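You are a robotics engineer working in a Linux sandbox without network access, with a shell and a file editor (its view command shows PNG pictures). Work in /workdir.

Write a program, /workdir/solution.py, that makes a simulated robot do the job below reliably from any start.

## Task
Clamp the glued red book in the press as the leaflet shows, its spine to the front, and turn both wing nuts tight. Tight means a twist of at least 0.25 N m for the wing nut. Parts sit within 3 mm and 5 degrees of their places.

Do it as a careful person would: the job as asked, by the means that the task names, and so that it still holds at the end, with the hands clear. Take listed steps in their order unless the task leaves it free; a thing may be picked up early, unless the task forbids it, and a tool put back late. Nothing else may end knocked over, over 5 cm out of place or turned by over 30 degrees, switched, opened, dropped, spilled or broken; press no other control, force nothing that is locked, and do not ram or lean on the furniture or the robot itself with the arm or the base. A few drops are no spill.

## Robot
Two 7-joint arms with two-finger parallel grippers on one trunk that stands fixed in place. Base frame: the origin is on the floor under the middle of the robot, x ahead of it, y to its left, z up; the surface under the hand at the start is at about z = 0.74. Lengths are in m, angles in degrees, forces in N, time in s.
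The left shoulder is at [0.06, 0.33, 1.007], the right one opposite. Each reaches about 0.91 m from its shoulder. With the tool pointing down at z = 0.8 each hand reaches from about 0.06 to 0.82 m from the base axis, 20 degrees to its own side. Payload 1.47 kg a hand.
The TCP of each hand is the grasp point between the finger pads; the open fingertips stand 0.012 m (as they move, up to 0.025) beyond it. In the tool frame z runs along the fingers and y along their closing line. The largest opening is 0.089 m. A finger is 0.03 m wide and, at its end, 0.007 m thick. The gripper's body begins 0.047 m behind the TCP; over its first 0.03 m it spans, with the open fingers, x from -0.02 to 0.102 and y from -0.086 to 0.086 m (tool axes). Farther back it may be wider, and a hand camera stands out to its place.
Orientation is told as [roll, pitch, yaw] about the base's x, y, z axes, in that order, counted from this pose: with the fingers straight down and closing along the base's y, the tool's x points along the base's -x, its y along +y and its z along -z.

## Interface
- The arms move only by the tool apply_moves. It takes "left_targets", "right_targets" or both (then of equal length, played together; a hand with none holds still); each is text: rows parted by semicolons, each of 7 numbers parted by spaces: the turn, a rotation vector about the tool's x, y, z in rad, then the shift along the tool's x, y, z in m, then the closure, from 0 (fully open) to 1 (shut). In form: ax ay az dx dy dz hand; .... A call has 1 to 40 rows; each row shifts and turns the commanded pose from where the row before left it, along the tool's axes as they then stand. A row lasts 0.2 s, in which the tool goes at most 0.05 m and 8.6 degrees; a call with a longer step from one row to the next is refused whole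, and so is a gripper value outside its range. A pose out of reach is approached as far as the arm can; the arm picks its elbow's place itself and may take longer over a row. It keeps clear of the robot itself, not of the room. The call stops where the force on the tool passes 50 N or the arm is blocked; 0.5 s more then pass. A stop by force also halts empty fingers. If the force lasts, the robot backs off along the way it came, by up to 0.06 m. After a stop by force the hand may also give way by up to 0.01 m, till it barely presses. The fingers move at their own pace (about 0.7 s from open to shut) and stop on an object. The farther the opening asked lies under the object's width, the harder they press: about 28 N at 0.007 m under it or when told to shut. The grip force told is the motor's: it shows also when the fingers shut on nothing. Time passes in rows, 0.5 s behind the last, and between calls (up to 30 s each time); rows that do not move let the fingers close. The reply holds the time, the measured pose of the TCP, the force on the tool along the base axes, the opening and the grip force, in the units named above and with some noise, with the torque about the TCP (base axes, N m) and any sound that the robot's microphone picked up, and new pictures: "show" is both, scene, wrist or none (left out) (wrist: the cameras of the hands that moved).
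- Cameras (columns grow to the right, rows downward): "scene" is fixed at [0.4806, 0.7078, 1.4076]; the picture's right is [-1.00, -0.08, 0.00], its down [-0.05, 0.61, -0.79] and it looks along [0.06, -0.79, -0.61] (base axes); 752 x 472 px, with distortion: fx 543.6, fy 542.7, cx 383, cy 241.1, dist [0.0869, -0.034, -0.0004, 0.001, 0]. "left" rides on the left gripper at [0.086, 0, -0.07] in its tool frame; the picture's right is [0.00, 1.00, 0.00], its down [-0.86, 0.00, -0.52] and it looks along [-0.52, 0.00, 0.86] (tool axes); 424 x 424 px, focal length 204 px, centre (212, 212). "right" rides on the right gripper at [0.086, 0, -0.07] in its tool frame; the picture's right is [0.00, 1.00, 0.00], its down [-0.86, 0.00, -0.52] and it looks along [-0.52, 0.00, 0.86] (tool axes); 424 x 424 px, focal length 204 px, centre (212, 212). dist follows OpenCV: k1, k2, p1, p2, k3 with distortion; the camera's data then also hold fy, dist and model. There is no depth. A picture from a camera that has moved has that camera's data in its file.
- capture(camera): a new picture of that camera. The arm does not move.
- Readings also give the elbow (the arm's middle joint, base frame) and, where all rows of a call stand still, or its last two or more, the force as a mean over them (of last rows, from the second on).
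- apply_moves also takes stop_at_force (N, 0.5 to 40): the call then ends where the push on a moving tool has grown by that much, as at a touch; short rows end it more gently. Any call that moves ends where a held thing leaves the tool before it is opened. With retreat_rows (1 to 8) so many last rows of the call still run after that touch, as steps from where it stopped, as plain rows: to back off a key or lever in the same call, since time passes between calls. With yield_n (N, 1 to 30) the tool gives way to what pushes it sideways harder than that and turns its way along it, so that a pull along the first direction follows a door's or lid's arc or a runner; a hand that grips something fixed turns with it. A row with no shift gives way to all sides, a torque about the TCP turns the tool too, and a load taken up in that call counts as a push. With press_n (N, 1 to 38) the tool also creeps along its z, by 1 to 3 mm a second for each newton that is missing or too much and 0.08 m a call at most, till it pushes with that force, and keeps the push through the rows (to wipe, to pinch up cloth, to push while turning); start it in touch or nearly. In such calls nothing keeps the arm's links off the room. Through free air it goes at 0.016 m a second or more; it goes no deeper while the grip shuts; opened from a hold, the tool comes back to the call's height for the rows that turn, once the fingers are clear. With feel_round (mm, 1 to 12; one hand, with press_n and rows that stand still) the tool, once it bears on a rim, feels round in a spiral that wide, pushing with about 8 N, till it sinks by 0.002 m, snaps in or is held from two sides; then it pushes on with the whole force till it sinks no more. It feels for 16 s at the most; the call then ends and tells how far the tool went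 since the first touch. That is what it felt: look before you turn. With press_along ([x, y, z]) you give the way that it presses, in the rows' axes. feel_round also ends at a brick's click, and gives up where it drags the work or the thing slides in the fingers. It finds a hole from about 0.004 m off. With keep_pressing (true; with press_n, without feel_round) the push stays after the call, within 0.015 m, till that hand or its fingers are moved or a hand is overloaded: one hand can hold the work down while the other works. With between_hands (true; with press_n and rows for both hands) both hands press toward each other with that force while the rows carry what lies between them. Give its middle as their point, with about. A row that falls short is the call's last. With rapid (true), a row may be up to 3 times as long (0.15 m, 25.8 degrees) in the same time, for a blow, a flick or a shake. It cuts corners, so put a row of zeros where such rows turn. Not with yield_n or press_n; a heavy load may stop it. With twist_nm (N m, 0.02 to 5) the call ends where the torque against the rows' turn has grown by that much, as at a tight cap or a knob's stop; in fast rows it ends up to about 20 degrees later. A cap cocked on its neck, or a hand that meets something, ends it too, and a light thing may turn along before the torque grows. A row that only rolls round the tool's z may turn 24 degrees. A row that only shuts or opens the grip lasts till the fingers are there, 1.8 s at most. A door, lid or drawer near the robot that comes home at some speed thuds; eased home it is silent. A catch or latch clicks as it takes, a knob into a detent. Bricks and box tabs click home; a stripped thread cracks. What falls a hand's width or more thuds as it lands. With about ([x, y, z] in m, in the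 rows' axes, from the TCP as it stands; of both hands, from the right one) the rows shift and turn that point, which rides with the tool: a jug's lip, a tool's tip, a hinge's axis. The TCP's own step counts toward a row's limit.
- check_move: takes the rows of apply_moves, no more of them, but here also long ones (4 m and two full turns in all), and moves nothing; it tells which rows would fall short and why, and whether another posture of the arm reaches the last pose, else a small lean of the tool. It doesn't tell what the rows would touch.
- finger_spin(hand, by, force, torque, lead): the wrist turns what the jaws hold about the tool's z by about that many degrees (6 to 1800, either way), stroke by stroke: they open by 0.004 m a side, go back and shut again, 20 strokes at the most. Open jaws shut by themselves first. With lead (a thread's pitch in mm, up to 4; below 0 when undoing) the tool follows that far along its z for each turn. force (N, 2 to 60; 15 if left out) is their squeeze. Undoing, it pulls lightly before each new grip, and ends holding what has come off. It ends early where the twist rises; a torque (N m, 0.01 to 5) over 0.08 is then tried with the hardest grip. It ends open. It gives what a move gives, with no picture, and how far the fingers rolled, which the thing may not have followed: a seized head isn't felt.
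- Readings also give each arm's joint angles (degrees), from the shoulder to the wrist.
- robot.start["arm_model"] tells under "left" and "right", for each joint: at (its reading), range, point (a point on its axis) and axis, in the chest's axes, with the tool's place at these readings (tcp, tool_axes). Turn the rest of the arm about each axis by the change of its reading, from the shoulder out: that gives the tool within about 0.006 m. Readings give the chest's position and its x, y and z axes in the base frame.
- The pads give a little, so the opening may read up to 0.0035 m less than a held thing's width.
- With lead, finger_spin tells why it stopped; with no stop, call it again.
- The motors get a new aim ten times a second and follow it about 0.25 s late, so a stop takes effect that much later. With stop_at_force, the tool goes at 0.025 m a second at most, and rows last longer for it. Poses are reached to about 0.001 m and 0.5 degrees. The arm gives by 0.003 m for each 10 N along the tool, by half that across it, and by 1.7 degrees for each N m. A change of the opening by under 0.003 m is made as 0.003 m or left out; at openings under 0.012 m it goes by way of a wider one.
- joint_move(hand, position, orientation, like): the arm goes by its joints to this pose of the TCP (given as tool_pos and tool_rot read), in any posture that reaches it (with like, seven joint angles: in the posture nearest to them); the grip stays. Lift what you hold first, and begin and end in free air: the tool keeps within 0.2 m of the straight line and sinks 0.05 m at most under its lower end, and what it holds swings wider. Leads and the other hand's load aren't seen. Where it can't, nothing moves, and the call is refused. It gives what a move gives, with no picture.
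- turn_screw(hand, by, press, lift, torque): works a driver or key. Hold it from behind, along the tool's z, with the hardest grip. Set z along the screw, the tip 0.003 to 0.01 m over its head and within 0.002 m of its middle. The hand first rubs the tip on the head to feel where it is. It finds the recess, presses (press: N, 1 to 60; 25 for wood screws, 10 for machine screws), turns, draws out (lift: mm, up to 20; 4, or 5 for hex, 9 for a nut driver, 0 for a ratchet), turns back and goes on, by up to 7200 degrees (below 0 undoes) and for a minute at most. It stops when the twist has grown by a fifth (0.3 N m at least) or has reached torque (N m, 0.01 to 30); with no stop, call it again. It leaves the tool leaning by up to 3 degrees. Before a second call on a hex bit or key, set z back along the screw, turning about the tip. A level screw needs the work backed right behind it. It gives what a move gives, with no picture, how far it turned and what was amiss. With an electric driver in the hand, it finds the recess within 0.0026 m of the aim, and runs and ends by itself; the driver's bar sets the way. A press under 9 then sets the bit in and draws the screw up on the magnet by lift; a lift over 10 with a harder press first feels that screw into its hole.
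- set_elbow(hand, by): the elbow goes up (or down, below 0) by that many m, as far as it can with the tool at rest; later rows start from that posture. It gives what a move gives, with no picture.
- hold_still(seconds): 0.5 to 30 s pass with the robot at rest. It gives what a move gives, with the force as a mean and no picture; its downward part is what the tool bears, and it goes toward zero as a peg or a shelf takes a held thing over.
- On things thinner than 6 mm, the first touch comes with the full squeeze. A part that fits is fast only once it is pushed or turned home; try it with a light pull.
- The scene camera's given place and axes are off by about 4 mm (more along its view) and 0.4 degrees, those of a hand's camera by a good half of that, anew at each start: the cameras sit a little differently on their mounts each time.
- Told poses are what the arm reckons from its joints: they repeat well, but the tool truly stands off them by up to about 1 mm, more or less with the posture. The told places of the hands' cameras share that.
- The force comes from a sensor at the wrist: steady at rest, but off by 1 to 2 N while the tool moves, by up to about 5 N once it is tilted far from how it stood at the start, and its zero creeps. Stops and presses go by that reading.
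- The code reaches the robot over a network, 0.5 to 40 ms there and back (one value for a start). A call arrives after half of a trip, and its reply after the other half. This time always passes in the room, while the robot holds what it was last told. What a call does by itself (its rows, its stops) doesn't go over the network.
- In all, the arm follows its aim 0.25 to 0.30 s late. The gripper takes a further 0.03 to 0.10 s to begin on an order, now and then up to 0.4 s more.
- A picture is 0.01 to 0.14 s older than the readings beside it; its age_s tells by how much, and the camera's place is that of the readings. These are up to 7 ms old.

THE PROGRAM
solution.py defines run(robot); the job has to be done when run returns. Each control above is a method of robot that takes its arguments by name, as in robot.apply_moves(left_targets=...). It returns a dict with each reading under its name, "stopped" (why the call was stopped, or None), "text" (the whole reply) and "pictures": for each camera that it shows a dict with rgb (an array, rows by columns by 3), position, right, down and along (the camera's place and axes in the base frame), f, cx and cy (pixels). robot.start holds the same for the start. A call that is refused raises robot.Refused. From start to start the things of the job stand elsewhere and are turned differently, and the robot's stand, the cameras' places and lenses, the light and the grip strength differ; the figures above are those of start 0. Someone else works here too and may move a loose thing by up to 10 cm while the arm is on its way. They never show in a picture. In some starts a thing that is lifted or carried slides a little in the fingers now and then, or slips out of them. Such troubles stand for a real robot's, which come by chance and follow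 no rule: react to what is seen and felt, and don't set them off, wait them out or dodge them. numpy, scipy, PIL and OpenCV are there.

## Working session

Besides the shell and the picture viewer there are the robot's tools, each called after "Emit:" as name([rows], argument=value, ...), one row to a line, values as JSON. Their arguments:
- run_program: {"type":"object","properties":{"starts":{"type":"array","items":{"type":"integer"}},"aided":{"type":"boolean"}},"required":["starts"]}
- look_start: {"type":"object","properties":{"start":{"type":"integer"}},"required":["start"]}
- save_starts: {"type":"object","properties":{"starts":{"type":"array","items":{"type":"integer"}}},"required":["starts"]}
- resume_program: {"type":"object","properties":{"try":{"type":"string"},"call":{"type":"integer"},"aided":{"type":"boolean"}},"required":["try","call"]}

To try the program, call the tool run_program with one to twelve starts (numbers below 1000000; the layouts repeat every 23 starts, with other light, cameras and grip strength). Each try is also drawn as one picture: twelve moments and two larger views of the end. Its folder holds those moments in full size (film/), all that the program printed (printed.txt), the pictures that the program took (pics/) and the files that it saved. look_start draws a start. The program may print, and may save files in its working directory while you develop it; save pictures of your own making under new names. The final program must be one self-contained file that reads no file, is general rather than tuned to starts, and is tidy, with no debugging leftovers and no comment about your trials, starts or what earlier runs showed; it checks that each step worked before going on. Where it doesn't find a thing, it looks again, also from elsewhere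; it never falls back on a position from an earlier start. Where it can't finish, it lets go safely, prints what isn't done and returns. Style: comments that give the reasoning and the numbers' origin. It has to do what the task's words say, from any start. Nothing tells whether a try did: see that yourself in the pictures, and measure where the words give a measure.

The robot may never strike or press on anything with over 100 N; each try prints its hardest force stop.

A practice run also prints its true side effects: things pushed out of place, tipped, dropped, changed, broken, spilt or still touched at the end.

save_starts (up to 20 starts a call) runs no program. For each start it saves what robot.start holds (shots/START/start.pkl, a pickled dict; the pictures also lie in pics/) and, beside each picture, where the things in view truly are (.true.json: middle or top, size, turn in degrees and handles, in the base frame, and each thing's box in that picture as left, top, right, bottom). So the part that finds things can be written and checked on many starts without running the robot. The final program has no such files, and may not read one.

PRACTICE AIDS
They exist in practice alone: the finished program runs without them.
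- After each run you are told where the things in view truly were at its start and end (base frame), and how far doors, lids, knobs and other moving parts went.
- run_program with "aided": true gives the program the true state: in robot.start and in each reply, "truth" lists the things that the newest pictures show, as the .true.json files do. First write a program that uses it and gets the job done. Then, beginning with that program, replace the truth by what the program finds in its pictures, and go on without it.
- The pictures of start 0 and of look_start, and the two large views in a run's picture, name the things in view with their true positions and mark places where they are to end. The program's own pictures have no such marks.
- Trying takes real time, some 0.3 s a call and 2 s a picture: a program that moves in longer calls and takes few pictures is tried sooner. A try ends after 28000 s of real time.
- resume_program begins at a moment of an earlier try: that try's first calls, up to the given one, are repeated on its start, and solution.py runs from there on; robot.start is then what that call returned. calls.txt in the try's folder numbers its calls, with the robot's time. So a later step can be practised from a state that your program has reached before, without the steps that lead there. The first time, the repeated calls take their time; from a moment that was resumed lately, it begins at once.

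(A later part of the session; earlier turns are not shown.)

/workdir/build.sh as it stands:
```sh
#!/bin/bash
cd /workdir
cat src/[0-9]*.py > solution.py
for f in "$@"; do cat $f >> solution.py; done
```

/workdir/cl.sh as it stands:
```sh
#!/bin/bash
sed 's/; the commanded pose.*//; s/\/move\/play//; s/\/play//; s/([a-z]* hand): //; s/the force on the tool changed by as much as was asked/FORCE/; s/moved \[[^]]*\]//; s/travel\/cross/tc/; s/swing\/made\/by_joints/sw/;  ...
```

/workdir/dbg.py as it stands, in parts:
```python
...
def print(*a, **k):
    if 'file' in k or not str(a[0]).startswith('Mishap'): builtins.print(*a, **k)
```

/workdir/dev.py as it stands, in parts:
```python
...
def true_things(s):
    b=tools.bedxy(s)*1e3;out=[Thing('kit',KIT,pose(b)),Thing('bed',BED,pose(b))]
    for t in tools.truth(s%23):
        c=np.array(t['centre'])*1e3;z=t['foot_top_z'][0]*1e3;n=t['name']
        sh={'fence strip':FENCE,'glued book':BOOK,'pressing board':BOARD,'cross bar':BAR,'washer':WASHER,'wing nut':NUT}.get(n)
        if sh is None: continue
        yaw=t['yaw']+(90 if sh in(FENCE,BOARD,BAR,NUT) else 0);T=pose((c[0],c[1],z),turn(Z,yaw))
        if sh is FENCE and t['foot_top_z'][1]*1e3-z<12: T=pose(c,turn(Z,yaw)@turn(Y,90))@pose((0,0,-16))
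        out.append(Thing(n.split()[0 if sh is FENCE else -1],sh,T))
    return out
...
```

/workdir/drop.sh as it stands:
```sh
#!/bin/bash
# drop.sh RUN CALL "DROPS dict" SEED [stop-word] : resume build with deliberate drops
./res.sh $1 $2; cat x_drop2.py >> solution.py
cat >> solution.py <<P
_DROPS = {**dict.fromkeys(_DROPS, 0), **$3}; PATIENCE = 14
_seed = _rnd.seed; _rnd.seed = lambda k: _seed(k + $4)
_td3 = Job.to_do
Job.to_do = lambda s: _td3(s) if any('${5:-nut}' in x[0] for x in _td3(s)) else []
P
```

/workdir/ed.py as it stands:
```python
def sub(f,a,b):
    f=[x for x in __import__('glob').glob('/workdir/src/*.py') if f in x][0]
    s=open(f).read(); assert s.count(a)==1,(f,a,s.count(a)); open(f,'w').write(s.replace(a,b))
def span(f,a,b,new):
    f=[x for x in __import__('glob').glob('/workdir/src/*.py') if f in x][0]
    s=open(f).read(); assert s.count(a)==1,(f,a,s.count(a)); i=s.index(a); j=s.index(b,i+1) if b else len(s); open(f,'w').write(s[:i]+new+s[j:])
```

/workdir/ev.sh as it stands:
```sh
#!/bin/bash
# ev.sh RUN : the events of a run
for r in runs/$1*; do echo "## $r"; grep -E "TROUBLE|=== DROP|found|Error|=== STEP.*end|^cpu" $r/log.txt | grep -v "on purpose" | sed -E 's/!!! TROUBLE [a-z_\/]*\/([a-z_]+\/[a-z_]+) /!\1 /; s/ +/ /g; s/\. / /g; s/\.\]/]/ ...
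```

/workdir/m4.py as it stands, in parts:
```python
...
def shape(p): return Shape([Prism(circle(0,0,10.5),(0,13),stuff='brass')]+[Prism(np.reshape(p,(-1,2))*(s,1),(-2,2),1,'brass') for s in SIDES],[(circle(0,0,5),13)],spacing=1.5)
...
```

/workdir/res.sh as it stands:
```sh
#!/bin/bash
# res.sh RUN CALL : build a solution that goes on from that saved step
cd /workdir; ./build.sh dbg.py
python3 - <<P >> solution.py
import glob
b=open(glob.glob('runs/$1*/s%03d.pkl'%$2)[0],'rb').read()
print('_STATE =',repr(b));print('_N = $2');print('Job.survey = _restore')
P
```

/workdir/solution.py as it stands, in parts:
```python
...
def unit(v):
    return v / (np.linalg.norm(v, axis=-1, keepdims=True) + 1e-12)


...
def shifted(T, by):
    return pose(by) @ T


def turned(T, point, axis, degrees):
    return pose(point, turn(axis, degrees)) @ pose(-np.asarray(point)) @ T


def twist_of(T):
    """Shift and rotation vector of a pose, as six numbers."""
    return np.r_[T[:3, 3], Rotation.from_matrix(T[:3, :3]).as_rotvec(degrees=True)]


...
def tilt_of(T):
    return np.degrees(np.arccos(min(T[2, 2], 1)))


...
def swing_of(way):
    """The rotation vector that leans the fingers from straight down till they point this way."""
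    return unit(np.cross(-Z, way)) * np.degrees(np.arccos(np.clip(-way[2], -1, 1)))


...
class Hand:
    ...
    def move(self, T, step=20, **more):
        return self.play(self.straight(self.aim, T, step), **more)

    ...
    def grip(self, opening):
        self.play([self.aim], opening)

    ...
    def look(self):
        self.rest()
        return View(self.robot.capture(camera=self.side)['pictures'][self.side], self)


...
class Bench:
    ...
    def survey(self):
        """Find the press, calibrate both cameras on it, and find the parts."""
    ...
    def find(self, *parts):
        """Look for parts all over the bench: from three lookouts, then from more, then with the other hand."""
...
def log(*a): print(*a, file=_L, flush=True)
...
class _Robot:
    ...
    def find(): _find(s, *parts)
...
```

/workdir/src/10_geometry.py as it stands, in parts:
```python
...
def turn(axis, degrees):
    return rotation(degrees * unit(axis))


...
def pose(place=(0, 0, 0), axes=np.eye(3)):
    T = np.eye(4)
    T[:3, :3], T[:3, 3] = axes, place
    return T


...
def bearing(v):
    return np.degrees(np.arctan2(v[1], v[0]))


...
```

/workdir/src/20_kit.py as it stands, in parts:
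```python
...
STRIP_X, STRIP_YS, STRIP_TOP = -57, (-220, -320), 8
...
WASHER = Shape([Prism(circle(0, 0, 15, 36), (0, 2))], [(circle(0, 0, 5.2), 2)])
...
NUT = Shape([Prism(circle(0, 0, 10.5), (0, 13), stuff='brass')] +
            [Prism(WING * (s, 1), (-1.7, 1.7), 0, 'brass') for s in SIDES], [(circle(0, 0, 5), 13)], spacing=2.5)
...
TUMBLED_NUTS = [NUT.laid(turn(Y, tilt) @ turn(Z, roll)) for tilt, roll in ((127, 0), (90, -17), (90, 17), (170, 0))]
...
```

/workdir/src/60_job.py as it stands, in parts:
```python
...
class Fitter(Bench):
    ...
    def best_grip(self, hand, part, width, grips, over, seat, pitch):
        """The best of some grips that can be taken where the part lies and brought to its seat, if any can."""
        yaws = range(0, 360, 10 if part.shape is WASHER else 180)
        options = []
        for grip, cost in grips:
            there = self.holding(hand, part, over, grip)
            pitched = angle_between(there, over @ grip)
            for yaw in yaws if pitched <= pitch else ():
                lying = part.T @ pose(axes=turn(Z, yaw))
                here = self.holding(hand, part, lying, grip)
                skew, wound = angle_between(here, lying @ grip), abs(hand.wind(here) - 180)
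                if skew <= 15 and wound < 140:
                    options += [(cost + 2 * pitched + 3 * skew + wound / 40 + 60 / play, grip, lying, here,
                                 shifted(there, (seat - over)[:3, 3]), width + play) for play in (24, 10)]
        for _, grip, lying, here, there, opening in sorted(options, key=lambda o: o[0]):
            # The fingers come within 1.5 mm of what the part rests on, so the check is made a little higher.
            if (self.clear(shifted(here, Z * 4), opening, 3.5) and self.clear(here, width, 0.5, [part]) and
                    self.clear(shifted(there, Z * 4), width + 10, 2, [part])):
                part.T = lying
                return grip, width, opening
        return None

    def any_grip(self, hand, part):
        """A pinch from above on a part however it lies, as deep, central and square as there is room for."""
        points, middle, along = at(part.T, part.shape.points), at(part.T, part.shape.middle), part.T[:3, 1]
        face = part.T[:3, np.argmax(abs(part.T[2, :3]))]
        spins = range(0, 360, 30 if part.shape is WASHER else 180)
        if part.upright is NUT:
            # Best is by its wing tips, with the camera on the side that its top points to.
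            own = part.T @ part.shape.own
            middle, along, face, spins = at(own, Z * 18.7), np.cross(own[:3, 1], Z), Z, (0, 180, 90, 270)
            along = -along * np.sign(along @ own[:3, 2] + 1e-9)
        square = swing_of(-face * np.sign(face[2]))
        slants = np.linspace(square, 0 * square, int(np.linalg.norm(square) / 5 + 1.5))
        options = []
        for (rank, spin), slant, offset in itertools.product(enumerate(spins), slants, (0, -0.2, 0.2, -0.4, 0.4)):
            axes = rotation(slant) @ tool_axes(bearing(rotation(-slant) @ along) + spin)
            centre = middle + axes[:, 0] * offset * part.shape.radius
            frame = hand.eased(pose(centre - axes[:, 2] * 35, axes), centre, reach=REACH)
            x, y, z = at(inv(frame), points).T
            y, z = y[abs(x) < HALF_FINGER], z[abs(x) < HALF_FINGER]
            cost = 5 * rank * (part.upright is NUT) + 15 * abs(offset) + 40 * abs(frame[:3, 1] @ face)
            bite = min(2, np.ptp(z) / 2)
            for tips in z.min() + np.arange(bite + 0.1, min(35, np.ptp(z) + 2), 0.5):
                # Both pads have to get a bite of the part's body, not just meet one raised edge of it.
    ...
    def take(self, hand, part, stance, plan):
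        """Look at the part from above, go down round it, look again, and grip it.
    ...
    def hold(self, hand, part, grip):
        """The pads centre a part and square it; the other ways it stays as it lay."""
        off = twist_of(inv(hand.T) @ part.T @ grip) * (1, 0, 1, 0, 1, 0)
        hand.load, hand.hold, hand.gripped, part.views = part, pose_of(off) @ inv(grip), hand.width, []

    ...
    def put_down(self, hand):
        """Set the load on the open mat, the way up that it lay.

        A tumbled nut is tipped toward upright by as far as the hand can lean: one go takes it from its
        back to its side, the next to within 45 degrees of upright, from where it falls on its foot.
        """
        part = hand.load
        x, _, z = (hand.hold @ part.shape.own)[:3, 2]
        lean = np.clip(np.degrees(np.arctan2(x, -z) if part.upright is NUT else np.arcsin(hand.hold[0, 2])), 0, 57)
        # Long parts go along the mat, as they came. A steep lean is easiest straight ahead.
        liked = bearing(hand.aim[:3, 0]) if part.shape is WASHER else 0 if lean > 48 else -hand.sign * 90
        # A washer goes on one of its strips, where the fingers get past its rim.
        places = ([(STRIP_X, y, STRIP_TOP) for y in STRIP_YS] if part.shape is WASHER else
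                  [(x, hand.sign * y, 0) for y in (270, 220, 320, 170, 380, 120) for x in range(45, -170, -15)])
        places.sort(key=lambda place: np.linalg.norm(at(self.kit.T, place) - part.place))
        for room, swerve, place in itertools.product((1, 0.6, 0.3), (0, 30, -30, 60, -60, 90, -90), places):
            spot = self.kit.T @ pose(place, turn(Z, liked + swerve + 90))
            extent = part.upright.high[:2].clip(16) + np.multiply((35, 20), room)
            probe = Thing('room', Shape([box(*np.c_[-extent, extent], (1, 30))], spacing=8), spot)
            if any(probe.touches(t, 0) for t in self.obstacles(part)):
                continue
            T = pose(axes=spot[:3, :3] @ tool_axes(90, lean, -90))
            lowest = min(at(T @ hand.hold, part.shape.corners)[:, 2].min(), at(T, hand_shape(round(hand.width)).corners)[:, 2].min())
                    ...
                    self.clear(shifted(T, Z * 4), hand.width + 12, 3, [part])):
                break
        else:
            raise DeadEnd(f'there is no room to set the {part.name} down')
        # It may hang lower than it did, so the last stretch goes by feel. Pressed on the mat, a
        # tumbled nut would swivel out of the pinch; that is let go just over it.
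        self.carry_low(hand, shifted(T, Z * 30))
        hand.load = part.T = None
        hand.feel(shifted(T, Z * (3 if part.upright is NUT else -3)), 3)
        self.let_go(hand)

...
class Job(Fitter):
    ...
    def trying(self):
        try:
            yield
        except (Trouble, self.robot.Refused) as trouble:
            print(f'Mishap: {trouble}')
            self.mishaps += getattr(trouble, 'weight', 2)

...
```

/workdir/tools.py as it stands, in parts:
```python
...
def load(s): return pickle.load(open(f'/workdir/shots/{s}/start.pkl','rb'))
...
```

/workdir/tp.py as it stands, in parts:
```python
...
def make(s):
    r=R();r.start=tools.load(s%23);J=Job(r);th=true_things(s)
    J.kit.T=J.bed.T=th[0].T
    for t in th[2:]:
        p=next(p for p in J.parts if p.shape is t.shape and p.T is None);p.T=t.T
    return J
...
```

Emit:
resume_program(try="042_start245", call=212, aided=true)

```text
start 245: the program ran to its end; ended at 982 s after 440 calls; force stops 0; side effects: none; picture: runs/043_start245/film.png
truly, at the start (base frame, m): fence strip middle [0.473, 0.392, 0.756], turned -90.0 degrees; glued book middle [0.725, 0.335, 0.803], turned 0.0 degrees; pressing board middle [0.611, 0.301, 0.762], turned -78.0 degrees; cross bar middle [0.715, -0.215, 0.76], turned -90.0 degrees; washer middle [0.628, -0.155, 0.758], turned -90.0 degrees; washer middle [0.628, -0.255, 0.758], turned -90.0 degrees; wing nut middle [0.573, -0.149, 0.762], turned -25.0 degrees; wing nut middle [0.559, -0.311, 0.762], turned 119.0 degrees; press kit board middle [0.63, 0.065, 0.759], turned -90.0 degrees; book press bed middle [0.685, 0.065, 0.814], turned -90.0 degrees
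truly, at the end (base frame, m): fence strip middle [0.739, 0.065, 0.799], turned 90.0 degrees; glued book middle [0.681, 0.063, 0.807], turned 176.0 degrees; pressing board middle [0.686, 0.064, 0.832], turned -90.0 degrees; cross bar middle [0.685, 0.065, 0.856], turned -90.0 degrees; washer middle [0.685, -0.039, 0.868], turned -83.0 degrees; washer middle [0.684, 0.17, 0.868], turned -63.0 degrees; wing nut middle [0.685, 0.17, 0.89], turned 38.0 degrees; wing nut middle [0.75, -0.256, 0.758], turned -87.0 degrees
Not done: right wing nut on its rod
```

```bash
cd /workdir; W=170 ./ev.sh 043
```

```text
## runs/043_start245
=== DROP 226 wing nut lift 4/10 [-127.5 -373.1 73.9]
 found wing nut up [-112 -214 13] tilt 0/0 err [ 0.9 -1.4 -1.3] true tilt 0
 found wing nut fallen [-105 -349 11] tilt 0/90 err [ 1.5 -1.6 -0.2] true tilt 90
=== DROP 250 wing nut lift 9/10 [-116.2 -214.5 164.5]
 found wing nut fallen [-169 -239 11] tilt 0/90 err [ 1 -1.3 -0.3] true tilt 90
!bring_round/take the wing nut lay awkwardly and is set down anew
 found wing nut up [-174 -221 13] tilt 0/0 err [ 1 -1.3 -1.2] true tilt 0
=== DROP 301 wing nut lift 3/12 [-157.3 -222.8 42.9]
 found wing nut up [-152 -220 13] tilt 0/0 err [ 0.8 -1.1 -1.2] true tilt 0
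!bring_round/take the wing nut lay awkwardly and is set down anew
 found wing nut up [-114 -381 13] tilt 0/0 err [ 0.4 -1.7 -1.3] true tilt 0
=== DROP 389 wing nut lift 8/10 [ -41.4 -377.3 146.5]
 found wing nut fallen [ -16 -345 11] tilt 0/90 err [ 0.9 -1.4 -0.2] true tilt 90
!bring_round/take the wing nut lay awkwardly and is set down anew
 found wing nut up [ -22 -379 13] tilt 0/0 err [ 0.6 -1.7 -1.3] true tilt 0
=== DROP 443 wing nut lift 4/10 [ -21.6 -381.4 74.2]
 found wing nut fallen [ 9 -383 12] tilt 0/127 err [-1.7 -1.3 2.6] true tilt 124
!bring_round/take the wing nut lay awkwardly and is set down anew
 found wing nut up [ 9 -361 13] tilt 0/0 err [ 1.1 -1.4 -1.3] true tilt 0
!play/arrive the wing nut slipped out of the fingers
 found wing nut fallen [ -19 -319 12] tilt 0/127 err [ 4.2 -2.2 1.6] true tilt 90
!bring_round/take the wing nut lay awkwardly and is set down anew
 found wing nut fallen [ 15 -326 11] tilt 0/90 err [ 0.3 -1.6 -0.2] true tilt 90
!bring_round/take the wing nut lay awkwardly and is set down anew
!play/arrive the wing nut slipped out of the fingers
 found wing nut fallen [ 21 -334 12] tilt 0/127 err [1.1 1.1 2.6] true tilt 124
!bring_round/take the wing nut lay awkwardly and is set down anew
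 found wing nut fallen [ 26 -321 12] tilt 0/127 err [-1.6 -2.2 2.6] true tilt 124
!bring_round/take the wing nut lay awkwardly and is set down anew
 found wing nut fallen [ 41 -321 12] tilt 0/127 err [-1.5 -1.3 2.6] true tilt 124
!bring_round/take the wing nut lay awkwardly and is set down anew
 found wing nut fallen [ 61 -321 13] tilt 0/127 err [-2.5 -2 2.7] true tilt 124
!take/any_grip the wing nut lies where the hand cannot take it
cpu 69.916451441
```

```bash
cd /workdir && sed -n '/found wing nut fallen \[ *21\./,/found wing nut fallen \[ *41/p' runs/043_start245/log.txt | grep -v look_from | W=190 ./cl.sh; echo; sed -n '/found wing nut fallen \[ *9\./,/found wing nut up/p' runs/043_start245/log.txt | grep -v look_from | W=190 ./cl.sh
```

```text
 found wing nut fallen [ 21. -334. 12.] tilt 0/127 err [1.1 1.1 2.6] true tilt 124
=== STEP 566 right wing nut on its rod
567 854s ake/take/tc/sw r [ 20.4 -342. 206.8] w88.8 F[-0.3 -0.2 -0.1] Tz0.01 q[ 6 38 -2 65 1 77 102]
568 856s ing_round/take/take/tc r [ 20.3 -341.8 82.2] w66.0 F[-0.4 -0.5 0.5] Tz0.00 q[ 6 43 -3 78 2 60 102]
 fit@570 e/stayed/follow/share_of wing nut share 0.84 onbed [ 20. -336.8 -0. -0. -0.1 -99.7] est-true [0.5 1.5 2.7] tilt 124 yaw 171.0
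571 860s /start_nut/take/take r [ 19.2 -341.7 22.1] w66.0 F[-0.4 -0.7 0.4] Tz-0.01 q[ 7 48 -3 79 3 53 103]
 fit@573 e/stayed/follow/share_of wing nut share 0.69 onbed [ 20.4 -336.3 0. -0. -0.1 -99.7] est-true [1. 2. 2.7] tilt 124 yaw 171.0
 fit@560 /take/take/stayed/follow wing nut share 0.84 onbed [ 20.2 -337.9 0.4 -2.8 -3.4 -98.8] est-true [0.7 1.2 2.8] tilt 124 yaw 171.0
 fit@560 /take/take/stayed/follow wing nut share 0.85 onbed [ 20.2 -337.9 0.4 -2.8 -3.3 -98.7] est-true [0.7 1.2 2.9] tilt 124 yaw 171.0
574 862s /start_nut/take/take/grip r [ 19.3 -341.5 22.4] w60.1 F[-0.6 -0.5 0.5] Tz0.00 q[ 7 48 -3 79 3 53 103]
575 864s t_nut/take/take/feel r [ 19.9 -341.4 22. ] w60.1 F[-0.5 -0.6 1.1] Tz-0.01 q[ 7 48 -3 79 3 53 103] stopped in row 2 FORCE
576 864s /start_nut/take/take r [ 19.1 -341.8 22. ] w60.1 F[-1.2 -0.5 2.4] Tz0.00 q[ 7 48 -3 80 3 53 103]
577 866s /start_nut/take/take/grip r [ 19.7 -341.6 23.6] w52.1 F[-2.3 -0.6 5.9] Tz0.00 q[ 7 48 -3 79 3 53 103]
!!! TROUBLE work/start_nut/take the wing nut lay awkwardly and is set down anew
579 869s work/back_off r [ 19.1 -341.7 51.1] w52.1 F[-0.3 -0.5 -0.5] Tz-0.01 q[ 7 45 -3 79 3 56 103]
580 874s work/put_down/carry_low r [ 9.3 -320.3 54.3] w52.1 F[-0.3 -0.4 -0.4] Tz0.05 q[ 45 53 -44 124 -11 -43 44]
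581 877s work/put_down/feel r [ 8.4 -320.1 27.5] w52.1 F[ 0.1 -0.6 0.8] Tz0.07 q[ 44 57 -42 122 -9 -45 44] stopped in row 11 FORCE
582 878s work/put_down/let_go/grip r [ 8.4 -320.2 27.5] w63.7 F[-0.2 -0.6 0.4] Tz0.08 q[ 44 57 -42 122 -9 -45 44]
583 879s work/put_down/let_go r [ 7.9 -321. 72.4] w63.7 F[-0.3 -0.4 0.2] Tz0.05 q[ 45 49 -44 125 -12 -41 42]
=== STEP 583 right wing nut on its rod
585 883s ook_from/tc/sw r [-150.2 -289.8 205.5] w63.7 F[ 0.1 -0.3 0.2] Tz0.03 q[ 34 -10 -21 138 -20 28 29]
589 889s ook_from/tc/sw r [-109.7 -380.3 204.5] w88.8 F[-0.4 -0.9 0.6] Tz-0.02 q[ -8 12 0 106 27 68 -110]
592 892s ook_from/tc/sw r [ -40.1 -300.3 209.4] w88.8 F[-0.3 -0.8 0.4] Tz0.06 q[ 44 9 -35 121 14 22 -12]
 found wing nut fallen [ 26. -321. 12.] tilt 0/127 err [-1.6 -2.2 2.6] true tilt 124
=== STEP 594 right wing nut on its rod
595 898s ake/take/tc/sw r [ 33.8 -321.2 199. ] w88.8 F[-0.6 -0.9 0.6] Tz0.01 q[ 8 43 -3 59 2 78 3]
596 900s ing_round/take/take/tc r [ 34.3 -320.5 83.3] w66.0 F[-0.3 -0.9 0.5] Tz0.00 q[ 8 47 -3 71 2 62 2]
 fit@598 e/stayed/follow/share_of wing nut share 0.82 onbed [ 28.7 -321.8 -0. -0.1 -0. 2.3] est-true [-1.9 -2.3 2.6] tilt 124 yaw -88.0
599 904s /start_nut/take/take r [ 33.9 -321.3 22.3] w65.7 F[-0.1 -0.8 0.4] Tz0.01 q[ 8 52 -2 73 2 56 2]
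 fit@601 e/stayed/follow/share_of wing nut share 0.74 onbed [ 28.6 -321.8 -0. -0.1 -0. 2.3] est-true [-1.9 -2.2 2.7] tilt 124 yaw -88.0
 fit@588 /take/take/stayed/follow wing nut share 0.88 onbed [ 29.7 -321.7 -0.1 -0.3 -4. 2.5] est-true [-1.7 -2.1 2.4] tilt 124 yaw -88.0
 fit@588 /take/take/stayed/follow wing nut share 0.88 onbed [ 29.7 -321.7 -0.1 -0.3 -4.1 2.4] est-true [-1.7 -2.1 2.4] tilt 124 yaw -88.0
602 906s /start_nut/take/take/grip r [ 34. -321.2 22.4] w59.7 F[-0.2 -0.9 0.3] Tz0.00 q[ 8 52 -2 73 2 56 2]
603 907s t_nut/take/take/feel r [ 34.2 -321.2 21.9] w60.1 F[-0.5 -0.8 0.8] Tz0.00 q[ 8 52 -2 73 2 56 2] stopped in row 2 FORCE
604 908s /start_nut/take/take r [ 34.2 -321.1 21.9] w60.1 F[-0.9 -0.6 2.2] Tz-0.01 q[ 8 52 -2 73 2 56 2]
605 910s /start_nut/take/take/grip r [ 34.8 -321.4 23.5] w52.1 F[-0.5 -1.4 4.7] Tz0.01 q[ 8 52 -2 73 2 55 3]
!!! TROUBLE work/start_nut/take the wing nut lay awkwardly and is set down anew
607 912s work/back_off r [ 33.5 -321.2 50.7] w52.1 F[-0.3 -0.9 -0.1] Tz0.00 q[ 8 49 -3 73 2 58 3]
608 915s work/put_down/carry_low r [ 23.8 -319.2 55.2] w52.1 F[ 0.1 -0.4 -0.3] Tz0.06 q[ 24 45 -16 121 5 -40 12]
609 918s work/put_down/feel r [ 23.9 -319.2 28.6] w52.1 F[ 0.3 -0.6 1.6] Tz0.09 q[ 23 49 -16 119 6 -42 13]
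610 919s work/put_down/let_go/grip r [ 23.7 -319.5 27.1] w64.0 F[ 0. -0.8 0.4] Tz0.11 q[ 23 50 -16 119 6 -42 13]
611 920s work/put_down/let_go r [ 23.4 -319.6 72. ] w64.0 F[-0.1 -0.7 0.4] Tz0.09 q[ 24 42 -17 122 6 -38 11]
=== STEP 611 right wing nut on its rod
613 924s ook_from/tc/sw r [-150.1 -290.4 205.8] w63.7 F[-0.4 -0.9 0.3] Tz0.05 q[ 33 -10 -20 139 -19 27 28]
617 929s ook_from/tc/sw r [-109.8 -380.7 204.7] w88.8 F[-0.2 -0.6 0.1] Tz-0.01 q[ -10 12 1 106 27 68 -110]
620 933s ook_from/tc/sw r [ -39.9 -300. 209.2] w88.8 F[-0.3 -0.9 0.5] Tz0.06 q[ 44 9 -36 121 15 22 -12]
 found wing nut fallen [ 41. -321. 12.] tilt 0/127 err [-1.5 -1.3 2.6] true tilt 124

 found wing nut fallen [ 9. -383. 12.] tilt 0/127 err [-1.7 -1.3 2.6] true tilt 124
=== STEP 458 right wing nut on its rod
459 690s ake/take/tc/sw r [ 16.2 -385.2 200.4] w88.8 F[ 0. -0.1 0.1] Tz0.00 q[ 3 36 -3 69 2 74 21]
460 692s ing_round/take/take/tc r [ 15.6 -384.3 82.5] w66.0 F[-0.3 -0.4 0.3] Tz0.00 q[ 3 42 -3 80 2 58 20]
 fit@462 e/stayed/follow/share_of wing nut share 0.87 onbed [ 11.6 -384. 0. -0.1 -0.1 -22.4] est-true [-1.7 -1.3 2.6] tilt 124 yaw 68.0
463 696s /start_nut/take/take r [ 16.5 -384.4 22.8] w66.0 F[-0.1 -0.4 0.2] Tz0.00 q[ 3 47 -3 81 3 52 22]
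 fit@465 e/stayed/follow/share_of wing nut share 0.67 onbed [ 11.3 -383.5 0.1 -0.1 -0.1 -21.9] est-true [-2.1 -0.8 2.7] tilt 124 yaw 68.0
 fit@452 /take/take/stayed/follow wing nut share 0.85 onbed [ 12.4 -384.1 0.4 -0.8 -3.6 -21.8] est-true [-1.8 -1.1 2.8] tilt 124 yaw 68.0
 fit@452 /take/take/stayed/follow wing nut share 0.85 onbed [ 12.4 -384.1 0.4 -0.8 -3.6 -21.8] est-true [-1.8 -1.1 2.8] tilt 124 yaw 68.0
466 698s /start_nut/take/take/grip r [ 16.4 -384.5 22.9] w60.1 F[-0.3 -0.6 0.1] Tz0.00 q[ 3 47 -3 81 3 52 22]
467 699s t_nut/take/take/feel r [ 16.6 -384.4 22. ] w60.1 F[-0.7 -0.5 0.8] Tz0.00 q[ 3 47 -3 81 3 52 22] stopped in row 3 FORCE
468 700s /start_nut/take/take r [ 16.6 -384.4 22. ] w60.1 F[-1.3 -0.6 2.5] Tz0.02 q[ 3 47 -3 81 3 52 22]
469 702s /start_nut/take/take/grip r [ 16.8 -384.9 23.7] w52.1 F[-0.4 -1.2 5. ] Tz0.03 q[ 3 47 -3 82 3 52 22]
!!! TROUBLE work/start_nut/take the wing nut lay awkwardly and is set down anew
471 704s work/back_off r [ 16.1 -384.8 50.7] w52.1 F[-0.4 -0.6 -0.6] Tz0.00 q[ 3 44 -3 81 3 55 22]
472 708s work/put_down/carry_low r [ 8.7 -380.2 54.1] w52.1 F[-0.2 -0.4 -0.1] Tz0.06 q[ 7 42 -6 125 0 -44 5]
473 710s work/put_down/feel r [ 9.3 -379.9 41.8] w0.0 F[ 0. -0.5 0.4] Tz0.07 q[ 7 44 -6 124 0 -45 6] stopped in row 7 FORCE
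474 711s work/put_down/let_go/grip r [ 9.4 -380.8 42.1] w11.9 F[ 0.2 -0.4 0. ] Tz0.05 q[ 7 44 -6 124 0 -45 6]
475 712s work/put_down/let_go r [ 8.6 -380.1 86.8] w11.9 F[-0.2 -0.5 -0.1] Tz0.07 q[ 7 36 -6 127 -1 -40 5]
=== STEP 475 right wing nut on its rod
477 716s ook_from/tc/sw r [-150.2 -289.5 210. ] w11.9 F[-0.4 -0.5 -0.1] Tz0.04 q[ 32 -10 -18 138 -19 28 28]
481 722s ook_from/tc/sw r [-110.1 -379.8 204.7] w88.8 F[ 0.1 -0.7 -0.3] Tz0.00 q[ -9 12 1 107 27 68 -110]
484 725s ook_from/tc/sw r [ -39.7 -300.1 209.1] w88.8 F[-0.1 -0.5 -0.2] Tz0.03 q[ 44 9 -36 121 14 21 -11]
 found wing nut up [ 9. -361. 13.] tilt 0/0 err [ 1.1 -1.4 -1.3] true tilt 0
```

```bash
cd /workdir && ./build.sh && cat > t10.py <<'E'
from tp import *
for s in (15,7,10):
  J=make(s); p=J.nuts[0]; h=J.right
  for q in (J.bar,*J.washers,J.nuts[1]): q.T=None
  for k,sh in enumerate(TUMBLED_NUTS[:2]):
    for x in (-190,-100,0,40,61,80):
        o=''
        for yaw in range(0,360,30):
            p.shape=sh; p.T=J.kit.T@pose((x,-290,0),turn(Z,yaw))
            try:
                g,w,_=J.any_grip(h,p); T=p.T@g; own=p.T@sh.own
                o+='W' if w>45 and T[:3,0]@own[:3,2]>0 else 'w' if w>45 else 'h'
            except Trouble: o+='.'
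        print(s,k,x,o,end=' | ')
    print()
E
python3 t10.py
```

```text
15 0 -190 WWWWWWwwWWWW | 15 0 -100 WhWWWWwwhWWW | 15 0 0 WWWWWWwwWWWW | 15 0 40 WWWWWWwwWWWW | 15 0 61 hhWWWWwwWWWw | 15 0 80 hhWhWW..WhWw | 
15 1 -190 WWWWWWwwWWWW | 15 1 -100 WhWWWWwwhWWW | 15 1 0 WWWWWWwwWWWW | 15 1 40 WWWWWWwwWWWW | 15 1 61 hhWWWWwwWWWw | 15 1 80 hhh.WWhhWhhw | 
7 0 -190 WWWWWWwwWWWW | 7 0 -100 WhWWWWwwhWWW | 7 0 0 WWWWWWwwWWWW | 7 0 40 WWWWWWwwWWWW | 7 0 61 WWWWWWwwWWWW | 7 0 80 hWWWWWhwWWWw | 
7 1 -190 WWWWWWwwWWWW | 7 1 -100 WhWWWWwwhWWW | 7 1 0 WWWWWWwwWWWW | 7 1 40 WWWWWWwwWWWW | 7 1 61 WWWWWWwwhhhh | 7 1 80 hhWWWWhhhhhh | 
10 0 -190 WWWWWwwwWWWW | 10 0 -100 WhWWWwwwhWWW | 10 0 0 WWWWWwwwWWWW | 10 0 40 WWWWWwwwWWWW | 10 0 61 hhWWWwwwWWWh | 10 0 80 ..WhW...WhW. | 
10 1 -190 WWWWWwwwWWWW | 10 1 -100 WhWWWwwwhWWW | 10 1 0 WWWWWwwwWWWW | 10 1 40 WWWWWwwwWWWW | 10 1 61 hhWWWwwwWWWh | 10 1 80 hhh.WhhhWhhh | 
```

```bash
cd /workdir && python3 - <<'E'
from ed import *
span('60_', '''        A tumbled nut is tipped toward''', "        places.sort(", '''        A tumbled nut is tipped toward upright: it falls on its foot from within about 45 degrees. The hand can
        lean by 57 before its body meets the mat, so a nut on its back is first laid on its side.
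        """
        part = hand.load
        x, _, z = (hand.hold @ part.shape.own)[:3, 2]
        lean = np.degrees(np.arctan2(x, -z) if part.upright is NUT else np.arcsin(hand.hold[0, 2]))
        lean = np.clip(lean - 85 * (lean > 57 + 45), 0, 57)
        # Long parts go along the mat, as they came. A steep lean is easiest straight ahead.
        liked = bearing(hand.aim[:3, 0]) if part.shape is WASHER else 0 if lean > 48 else -hand.sign * 90
        # A washer goes on one of its strips, where the fingers get past its rim, and a nut well clear of the leaflet.
        places = ([(STRIP_X, y, STRIP_TOP) for y in STRIP_YS] if part.shape is WASHER else
                  [(x, hand.sign * y, 0) for y in range(120, 390, 25) for x in range(-150, -20 if part.upright is NUT else 50, 15)])
''')
E
./drop.sh 042_start245 212 "{'wing nut':3}" 2
```

```text
(no output)
```

Emit:
resume_program(try="042_start245", call=212, aided=true)

```text
start 245: the program ran to its end; ended at 930 s after 411 calls; force stops 0; side effects: none; picture: runs/044_start245/film.png
truly, at the start (base frame, m): fence strip middle [0.473, 0.392, 0.756], turned -90.0 degrees; glued book middle [0.725, 0.335, 0.803], turned 0.0 degrees; pressing board middle [0.611, 0.301, 0.762], turned -78.0 degrees; cross bar middle [0.715, -0.215, 0.76], turned -90.0 degrees; washer middle [0.628, -0.155, 0.758], turned -90.0 degrees; washer middle [0.628, -0.255, 0.758], turned -90.0 degrees; wing nut middle [0.573, -0.149, 0.762], turned -25.0 degrees; wing nut middle [0.559, -0.311, 0.762], turned 119.0 degrees; press kit board middle [0.63, 0.065, 0.759], turned -90.0 degrees; book press bed middle [0.685, 0.065, 0.814], turned -90.0 degrees
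truly, at the end (base frame, m): fence strip middle [0.739, 0.065, 0.799], turned 90.0 degrees; glued book middle [0.681, 0.063, 0.807], turned -177.0 degrees; pressing board middle [0.686, 0.064, 0.832], turned -90.0 degrees; cross bar middle [0.685, 0.065, 0.856], turned -90.0 degrees; washer middle [0.685, -0.039, 0.868], turned -83.0 degrees; washer middle [0.684, 0.17, 0.868], turned -63.0 degrees; wing nut middle [0.55, -0.039, 0.762], turned -20.0 degrees; wing nut middle [0.605, -0.316, 0.758], turned 53.0 degrees
Not done: left wing nut on its rod, right wing nut on its rod
```

```bash
cd /workdir; W=170 ./ev.sh 044; grep -E "put_down/(feel|carry)|take/take/grip" runs/044_start245/log.txt | W=150 ./cl.sh
```

```text
## runs/044_start245
=== DROP 226 wing nut lift 7/10 [-124.1 -377.1 129 ]
 found wing nut up [-113 -214 13] tilt 0/0 err [ 0.8 -1.5 -1.3] true tilt 0
 found wing nut fallen [ -82 -379 12] tilt 0/127 err [-1.1 0.4 2.6] true tilt 124
=== DROP 250 wing nut lift 4/10 [-111.1 -210.4 73.2]
 found wing nut fallen [-112 -175 12] tilt 0/127 err [ 1.9 -3.9 2.6] true tilt 124
 found wing nut fallen [ -83 -379 12] tilt 0/127 err [-1.2 0.6 2.6] true tilt 124
!bring_round/take the wing nut lay awkwardly and is set down anew
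 found wing nut fallen [-135 -159 12] tilt 0/127 err [ 1.2 -3.6 2.6] true tilt 124
!bring_round/take the wing nut lay awkwardly and is set down anew
 found wing nut fallen [-135 -134 12] tilt 0/127 err [ 1 -3.9 2.6] true tilt 124
!bring_round/take the wing nut lay awkwardly and is set down anew
 found wing nut fallen [-134 -134 12] tilt 0/127 err [ 1.1 -3.9 2.6] true tilt 124
!bring_round/take the wing nut lay awkwardly and is set down anew
 found wing nut fallen [-135 -111 12] tilt 0/127 err [ 1 -4.2 2.7] true tilt 124
!bring_round/take the wing nut lay awkwardly and is set down anew
 found wing nut fallen [-135 -110 12] tilt 0/127 err [ 1 -4.3 2.7] true tilt 124
!bring_round/take the wing nut lay awkwardly and is set down anew
 found wing nut fallen [-135 -109 12] tilt 0/127 err [ 0.7 -4.3 2.7] true tilt 124
!bring_round/take the wing nut lay awkwardly and is set down anew
 found wing nut fallen [-135 -109 13] tilt 0/127 err [ 0.6 -4.1 2.7] true tilt 124
!bring_round/take the wing nut lay awkwardly and is set down anew
!bring_round/take the wing nut lay awkwardly and is set down anew
 found wing nut fallen [-134 -111 12] tilt 0/127 err [ 0.8 -4.5 2.7] true tilt 124
!bring_round/take the wing nut lay awkwardly and is set down anew
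 found wing nut fallen [-136 -108 12] tilt 0/127 err [ 1.1 -4 2.6] true tilt 124
!bring_round/take the wing nut lay awkwardly and is set down anew
!bring_round/take the wing nut lay awkwardly and is set down anew
!bring_round/take the wing nut lay awkwardly and is set down anew
!play/arrive the wing nut slipped out of the fingers
cpu 49.513498487
273 404s /start_nut/take/take/grip r [-114.1 -167.9 22.9] w60.1 F[-0.4 0.2 -0.1] Tz-0.01 q[ 23 32 1 107 0 41 -81]
276 407s /start_nut/take/take/grip r [-113.6 -167.2 23.6] w52.1 F[0.7 0. 4.7] Tz0.01 q[ 23 32 1 107 0 41 -81]
279 413s work/put_down/carry_low r [-136. -171.4 54.1] w52.1 F[-0.1 0.2 -0.8] Tz-0.01 q[ -11 28 25 119 52 39 -122]
280 416s work/put_down/feel r [-135.9 -171. 28.1] w52.1 F[-0.2 0.4 -0.6] Tz-0.03 q[ -10 32 25 119 53 36 -125]
301 446s /start_nut/take/take/grip r [-134.8 -151.8 23. ] w59.7 F[-0.3 0.4 -0.3] Tz0.00 q[ 34 31 -8 110 7 40 -65]
304 449s /start_nut/take/take/grip r [-134.4 -151.3 23.3] w52.1 F[-1.9 -1.6 6.1] Tz0.00 q[ 34 31 -8 110 7 40 -65]
307 455s work/put_down/carry_low r [-135.8 -145.5 54. ] w52.1 F[-0.1 0.3 -0.6] Tz0.00 q[ 0 28 17 118 58 40 -123]
308 457s work/put_down/feel r [-136.1 -145.8 27.8] w52.1 F[-0.1 0.2 -0.5] Tz0.00 q[ 0 31 17 117 59 38 -126]
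329 489s /start_nut/take/take/grip r [-134.8 -127.1 23. ] w60.1 F[0. 0.1 0.1] Tz0.00 q[ 28 32 1 107 -1 41 -60]
332 493s /start_nut/take/take/grip r [-135.2 -126. 23.5] w52.1 F[-2.3 -1.4 6.2] Tz-0.04 q[ 28 32 1 107 -1 41 -60]
335 498s work/put_down/carry_low r [-135.8 -145.5 54.9] w52.1 F[-0.3 0.6 -0.8] Tz-0.04 q[ -12 30 30 118 50 35 -119]
336 501s work/put_down/feel r [-135.2 -146.3 27.7] w52.1 F[ 0. 0. -0.5] Tz-0.01 q[ -12 34 30 118 51 32 -121]
357 531s /start_nut/take/take/grip r [-134.1 -126.4 22.8] w59.7 F[0. 0. 0.1] Tz0.00 q[ 28 32 1 107 0 41 -58]
360 535s /start_nut/take/take/grip r [-133.1 -126. 23.7] w52.1 F[ 0.8 -0.2 4.8] Tz0.02 q[ 28 32 1 107 0 41 -58]
363 540s work/put_down/carry_low r [-135.8 -121.3 54. ] w52.1 F[ 0.2 -0.2 -0.5] Tz0.01 q[ -10 31 32 117 49 33 -116]
364 542s work/put_down/feel r [-136. -121.3 27.9] w52.1 F[ 0.2 -0.1 -0.2] Tz0.02 q[ -10 35 32 117 50 30 -118]
387 578s /start_nut/take/take/grip r [-134.4 -103.3 23.1] w59.7 F[ 0.1 -0.1 0.2] Tz0.00 q[ 29 34 2 104 -1 42 -57]
390 581s /start_nut/take/take/grip r [-134. -102.6 23.5] w52.1 F[-1.3 -1.1 6.1] Tz-0.01 q[ 29 34 2 104 -1 42 -57]
393 586s work/put_down/carry_low r [-135.3 -122.1 54.6] w52.1 F[ 0.3 -0.4 -0.3] Tz0.02 q[ -12 32 34 118 48 32 -116]
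394 589s work/put_down/feel r [-136. -121.5 27.7] w52.1 F[ 0.3 -0.1 0. ] Tz0.02 q[ -12 36 34 117 49 29 -118]
417 623s /start_nut/take/take/grip r [-134.3 -103.4 22.4] w59.7 F[-0.1 -0.1 0.4] Tz0.02 q[ 29 34 2 104 -2 42 -54]
420 627s /start_nut/take/take/grip r [-133.7 -102.8 23.5] w52.1 F[-1. -0.2 5.5] Tz0.00 q[ 29 34 2 104 -2 42 -54]
423 632s work/put_down/carry_low r [-135. -121.6 54.3] w52.1 F[0. 0.1 0. ] Tz0.01 q[ -13 32 34 117 48 32 -115]
424 634s work/put_down/feel r [-135.3 -121.5 27.8] w52.1 F[ 0.1 0. -0.1] Tz0.01 q[ -13 36 34 117 48 30 -118]
445 665s /start_nut/take/take/grip r [-134.1 -100.9 22.9] w59.7 F[-0.4 -0.1 0.3] Tz0.01 q[ 29 34 2 103 -2 42 -55]
448 668s /start_nut/take/take/grip r [-134.3 -100.1 23.5] w52.1 F[-0.8 -0.5 5.5] Tz0.00 q[ 29 34 2 103 -2 42 -55]
451 673s work/put_down/carry_low r [-135.8 -120. 54.8] w52.1 F[ 0.1 -0.5 -0.3] Tz0.01 q[ -12 32 34 118 47 32 -114]
452 676s work/put_down/feel r [-135.5 -120.6 27.9] w52.1 F[-0.3 -0.4 -0.1] Tz-0.03 q[ -12 36 34 117 48 29 -117]
473 706s /start_nut/take/take/grip r [-134.1 -102.3 22.9] w60.1 F[-0.3 -0.5 0.1] Tz0.00 q[ 29 34 2 104 -1 42 -57]
476 710s /start_nut/take/take/grip r [-133.8 -101.8 23.6] w52.1 F[-0.9 -0.4 5.5] Tz-0.02 q[ 29 34 2 103 -1 42 -57]
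479 715s work/put_down/carry_low r [-135.5 -121.5 53.9] w52.1 F[ 0.1 -0.6 -0.4] Tz0.01 q[ -12 32 34 118 49 32 -116]
480 718s work/put_down/feel r [-135.5 -121.4 27.7] w52.1 F[ 0.4 -0.4 1. ] Tz-0.01 q[ -12 36 34 117 49 29 -118]
501 748s /start_nut/take/take/grip r [-133.8 -102.1 23.4] w59.7 F[-0.2 -0.6 0.2] Tz0.00 q[ 29 34 2 104 -1 42 -58]
504 751s /start_nut/take/take/grip r [-133.6 -101.4 23.6] w52.1 F[-1.1 -0.8 5.3] Tz-0.02 q[ 29 34 2 103 -2 42 -58]
507 756s work/put_down/carry_low r [-135.4 -121.2 54.8] w52.1 F[-0.2 -0.3 -0.6] Tz-0.02 q[ -12 32 34 117 48 32 -116]
508 758s work/put_down/feel r [-135.3 -122. 27.7] w52.1 F[-0.3 -0.8 0.6] Tz-0.02 q[ -12 36 34 117 48 29 -118]
529 790s /start_nut/take/take/grip r [-133.5 -103.6 22.6] w59.7 F[-0.3 -0.8 0.2] Tz0.00 q[ 29 34 1 104 -1 42 -55]
532 794s /start_nut/take/take/grip r [-132.7 -103.2 23.7] w52.1 F[ 0.4 -1.3 5.1] Tz0.02 q[ 29 34 1 104 -1 42 -55]
535 799s work/put_down/carry_low r [-136.7 -120.3 53.8] w52.1 F[-0.3 -0.6 -0.4] Tz-0.03 q[ -12 32 33 118 48 32 -115]
536 802s work/put_down/feel r [-136.8 -120.4 27.7] w52.1 F[-0.1 -0.8 0. ] Tz-0.01 q[ -12 36 33 117 48 29 -118]
557 832s /start_nut/take/take/grip r [-135.9 -101. 22.5] w59.7 F[-0.3 -0.9 0.2] Tz-0.01 q[ 30 34 2 104 -1 42 -54]
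560 836s /start_nut/take/take/grip r [-135. -100.4 23.5] w52.1 F[-1.1 -0.7 5.4] Tz0.00 q[ 29 34 2 104 -1 42 -54]
563 841s work/put_down/carry_low r [-135.5 -120.5 55. ] w52.1 F[-0.3 -0.4 -0.1] Tz-0.03 q[ -12 32 34 117 48 32 -115]
564 844s work/put_down/feel r [-135.7 -121.3 27.7] w52.1 F[-0.4 -0.4 0.1] Tz-0.03 q[ -12 36 34 117 49 29 -118]
587 877s /start_nut/take/take/grip r [-135.1 -102.2 23. ] w60.1 F[-0.4 -0.7 0.4] Tz0.00 q[ 29 34 2 104 -1 42 -56]
590 880s /start_nut/take/take/grip r [-134.5 -101.8 23.6] w52.1 F[-2.7 -2.3 6.4] Tz0.00 q[ 29 34 2 104 -1 42 -56]
593 886s work/put_down/carry_low r [-135.5 -121.5 54.1] w52.1 F[ 0.1 -1. -0.2] Tz0.01 q[ -12 32 33 117 48 32 -115]
594 889s work/put_down/feel r [-135.5 -121.3 27.9] w52.1 F[-0.4 -0.8 0.8] Tz-0.02 q[ -12 36 33 117 48 30 -118]
616 920s /start_nut/take/take/grip r [-135.5 -102.2 23.3] w60.1 F[-0.4 -0.6 0.2] Tz0.00 q[ 29 34 2 104 -2 42 -59]
619 923s /start_nut/take/take/grip r [-134.6 -101.9 23.6] w52.1 F[-3.2 -2.7 6.7] Tz0.01 q[ 29 34 2 104 -2 42 -59]
```

```bash
cd /workdir && grep "=== STEP" runs/044_start245/log.txt | head -7 | tr '\n' ';'; cat runs/044_start245/calls.txt | sed -n '210,216p;262,272p' | cut -c1-100; python3 - <<'E'
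import tools,json,glob
f=sorted(glob.glob('/workdir/shots/1/**/*.true.json',recursive=True))[0]
for t in json.load(open(f)):
    if t['name']=='wing nut': print(t)
E
```

```text
=== STEP 214 left wing nut on its rod;=== STEP 230 left wing nut on its rod;=== STEP 241 left wing nut on its rod;=== STEP 254 left wing nut on its rod;=== STEP 265 left wing nut on its rod;=== STEP 282 left wing nut on its rod;=== STEP 293 left wing nut on its rod;210 310.0 s apply_moves
211 311.0 s hold_still
212 311.0 s capture
213 312.0 s hold_still
214 313.0 s hold_still
215 314.0 s apply_moves
216 317.3 s joint_move
262 382.0 s capture
263 384.7 s joint_move
264 385.7 s hold_still
265 385.7 s capture
266 395.7 s joint_move
267 397.6 s apply_moves
268 398.6 s hold_still
269 398.6 s capture
270 401.7 s apply_moves
271 402.7 s hold_still
272 402.7 s captureTraceback (most recent call last):
  File "<stdin>", line 4, in <module>
TypeError: string indices must be integers, not 'str'
```

```bash
cd /workdir && python3 - <<'E'
from ed import *
sub('60_', """        square = swing_of(-face * np.sign(face[2]))
        slants = np.linspace(square, 0 * square, int(np.linalg.norm(square) / 5 + 1.5))
""", """        square = swing_of(-face * np.sign(face[2]))
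        slants = np.linspace(square, 0 * square, int(np.linalg.norm(square) / 5 + 1.5))
        if part.upright is NUT:
            slants = [swing_of(unit(along) * np.tan(np.radians(BACK[0])) - Z) / np.linalg.norm(swing_of(unit(along) * np.tan(np.radians(BACK[0])) - Z) + 1e-9) * BACK[0]]
""")
sub('60_', "        lean = np.clip(lean - 85 * (lean > 57 + 45), 0, 57)\n", "        lean = BACK[1]\n")
sub('60_', "shifted(T, Z * (3 if part.upright is NUT else -3))", "shifted(T, Z * (BACK[2] if part.upright is NUT else -3))")
E
./res.sh 044_start245 265; cat >> solution.py <<'E'
BACK=[0,42,3]
def _tell(job,hand,tag,near):
    hand.look(); tr=[u for u in _S['truth'] if u['name']=='wing nut']
    u=min(tr,key=lambda u:np.linalg.norm(np.array(u['centre'])*1e3-near),default=None)
    log('>>>',tag,u and (np.array(u['centre'])*1e3-job.kit.place,u['tilt'],u['yaw'],u['foot_top_z']), 'w',hand.width)
def _work(job):
    job.survey(); hand=job.right
    cl=job.carry_low; lg=job.let_go
    def carry(h,g): _tell(job,h,'lifted',h.T[:3,3]); cl(h,g); _tell(job,h,'leant',h.T[:3,3])
    def let_go(h):
        _tell(job,h,'low',h.T[:3,3]); h.load=None; h.grip(h.width+12); _tell(job,h,'opened',h.T[:3,3]); h.move(shifted(h.aim,Z*45)); _tell(job,h,'end',h.T[:3,3])
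    job.carry_low=carry; job.let_go=let_go
    todo=[[0,42,3],[0,57,-3],[30,57,3],[25,62,2],[35,57,1]]
    for n in range(8):
        if not todo: break
        with job.trying():
            job.find(*job.nuts)
            nut=max(job.nuts,key=lambda p:tilt_of(p.T@p.shape.own))
            if tilt_of(nut.T@nut.shape.own)<100:
                BACK[:]=0,0,0; job.take(hand,nut,None,lambda: job.any_grip(hand,nut)); hand.move(shifted(hand.aim,Z*(70+10*n))); hand.move(turned(hand.aim,hand.aim[:3,3],X,9)); hand.load=None; hand.grip(80); continue
            BACK[:]=todo.pop(0); log('>>> TRY',BACK)
            job.take(hand,nut,None,lambda: job.any_grip(hand,nut)); log('>>> hold',twist_of(hand.hold@nut.shape.own)); _tell(job,hand,'gripped',hand.T[:3,3])
            hand.move(shifted(hand.aim,Z*30)); job.put_down(hand)
Job.work=_work
E
cp src_041/60_job.py /tmp/x; python3 - <<'E'
from ed import *
span('60_', "        if part.upright is NUT:\n            slants = [swing_of(unit", "        options = []", "")
sub('60_', "        lean = BACK[1]\n", "        lean = np.clip(lean - 85 * (lean > 57 + 45), 0, 57)\n")
sub('60_', "shifted(T, Z * (BACK[2] if part.upright is NUT else -3))", "shifted(T, Z * (3 if part.upright is NUT else -3))")
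E
grep -c BACK solution.py src/60_job.py
```

```text
solution.py:6
src/60_job.py:0
```

Emit:
resume_program(try="044_start245", call=265, aided=true)

```text
start 245: the program ran to its end; ended at 583 s after 144 calls; force stops 0; side effects: none; picture: runs/045_start245/film.png
truly, at the start (base frame, m): fence strip middle [0.473, 0.392, 0.756], turned -90.0 degrees; glued book middle [0.725, 0.335, 0.803], turned 0.0 degrees; pressing board middle [0.611, 0.301, 0.762], turned -78.0 degrees; cross bar middle [0.715, -0.215, 0.76], turned -90.0 degrees; washer middle [0.628, -0.155, 0.758], turned -90.0 degrees; washer middle [0.628, -0.255, 0.758], turned -90.0 degrees; wing nut middle [0.573, -0.149, 0.762], turned -25.0 degrees; wing nut middle [0.559, -0.311, 0.762], turned 119.0 degrees; press kit board middle [0.63, 0.065, 0.759], turned -90.0 degrees; book press bed middle [0.685, 0.065, 0.814], turned -90.0 degrees
truly, at the end (base frame, m): fence strip middle [0.739, 0.065, 0.799], turned 90.0 degrees; glued book middle [0.681, 0.063, 0.807], turned -177.0 degrees; pressing board middle [0.686, 0.064, 0.832], turned -90.0 degrees; cross bar middle [0.685, 0.065, 0.856], turned -90.0 degrees; washer middle [0.685, -0.039, 0.868], turned -83.0 degrees; washer middle [0.684, 0.17, 0.868], turned -63.0 degrees; wing nut middle [0.567, -0.081, 0.758], turned -91.0 degrees; wing nut middle [0.605, -0.316, 0.758], turned 53.0 degrees
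Not done: left wing nut on its rod, right wing nut on its rod, left wing nut run down, right wing nut run down, wing nuts tight
```

```bash
cd /workdir; grep -E ">>>|TROUBLE|Error" runs/045_start245/log.txt | sed 's/array//; s/  */ /g' | cut -c1-150
```

```text
>>> TRY [0, 42, 3]
>>> hold [ -15.7 0. 7.1 -80.5 0. -161. ]
>>> gripped (([-113.3, -171.3, 9.8]), 124, 15.0, [0.742, 0.774]) w 52.1
>>> lifted (([-113.3, -171.3, 36.8]), 124, 15.0, [0.77, 0.801]) w 52.1
>>> leant (([-135.3, -164.3, 43.8]), 81, 0.0, [0.78, 0.805]) w 52.1
>>> low (([-135.3, -164.3, 16.8]), 81, 0.0, [0.753, 0.778]) w 52.1
>>> opened (([-135.3, -153.3, 9.8]), 124, -3.0, [0.742, 0.774]) w 64.0
>>> end (([-135.3, -153.3, 9.8]), 124, -3.0, [0.742, 0.774]) w 64.0
>>> TRY [0, 57, -3]
>>> hold [-15.7 -0. 7. 80.3 0. 161.1]
>>> gripped (([-134.3, -153.3, 9.8]), 124, -4.0, [0.742, 0.774]) w 52.1
>>> lifted (([-135.3, -153.3, 36.8]), 124, -4.0, [0.769, 0.801]) w 52.1
>>> leant (([-131.3, -144.3, 44.8]), 67, -90.0, [0.778, 0.808]) w 52.1
>>> low (([-131.3, -144.3, 15.8]), 69, -90.0, [0.749, 0.778]) w 52.1
>>> opened (([-120.3, -144.3, 9.8]), 124, -92.0, [0.742, 0.774]) w 64.0
>>> end (([-120.3, -144.3, 9.8]), 124, -92.0, [0.742, 0.774]) w 64.0
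>>> TRY [30, 57, 3]
>>> hold [ -15.6 0. 6.9 -80.2 0. -161.2]
>>> gripped (([-120.3, -144.3, 9.8]), 124, -92.0, [0.742, 0.774]) w 52.1
>>> lifted (([-120.3, -145.3, 36.8]), 124, -92.0, [0.769, 0.801]) w 52.1
>>> leant (([-132.3, -145.3, 44.8]), 68, -90.0, [0.778, 0.807]) w 52.1
>>> low (([-133.3, -144.3, 17.8]), 68, -90.0, [0.751, 0.78]) w 52.1
>>> opened (([-119.3, -144.3, 9.8]), 124, -91.0, [0.742, 0.774]) w 64.0
>>> end (([-119.3, -144.3, 9.8]), 124, -91.0, [0.742, 0.774]) w 64.0
>>> TRY [25, 62, 2]
!!! TROUBLE take/any_grip the wing nut lies where the hand cannot take it
>>> TRY [35, 57, 1]
!!! TROUBLE take/any_grip the wing nut lies where the hand cannot take it
```

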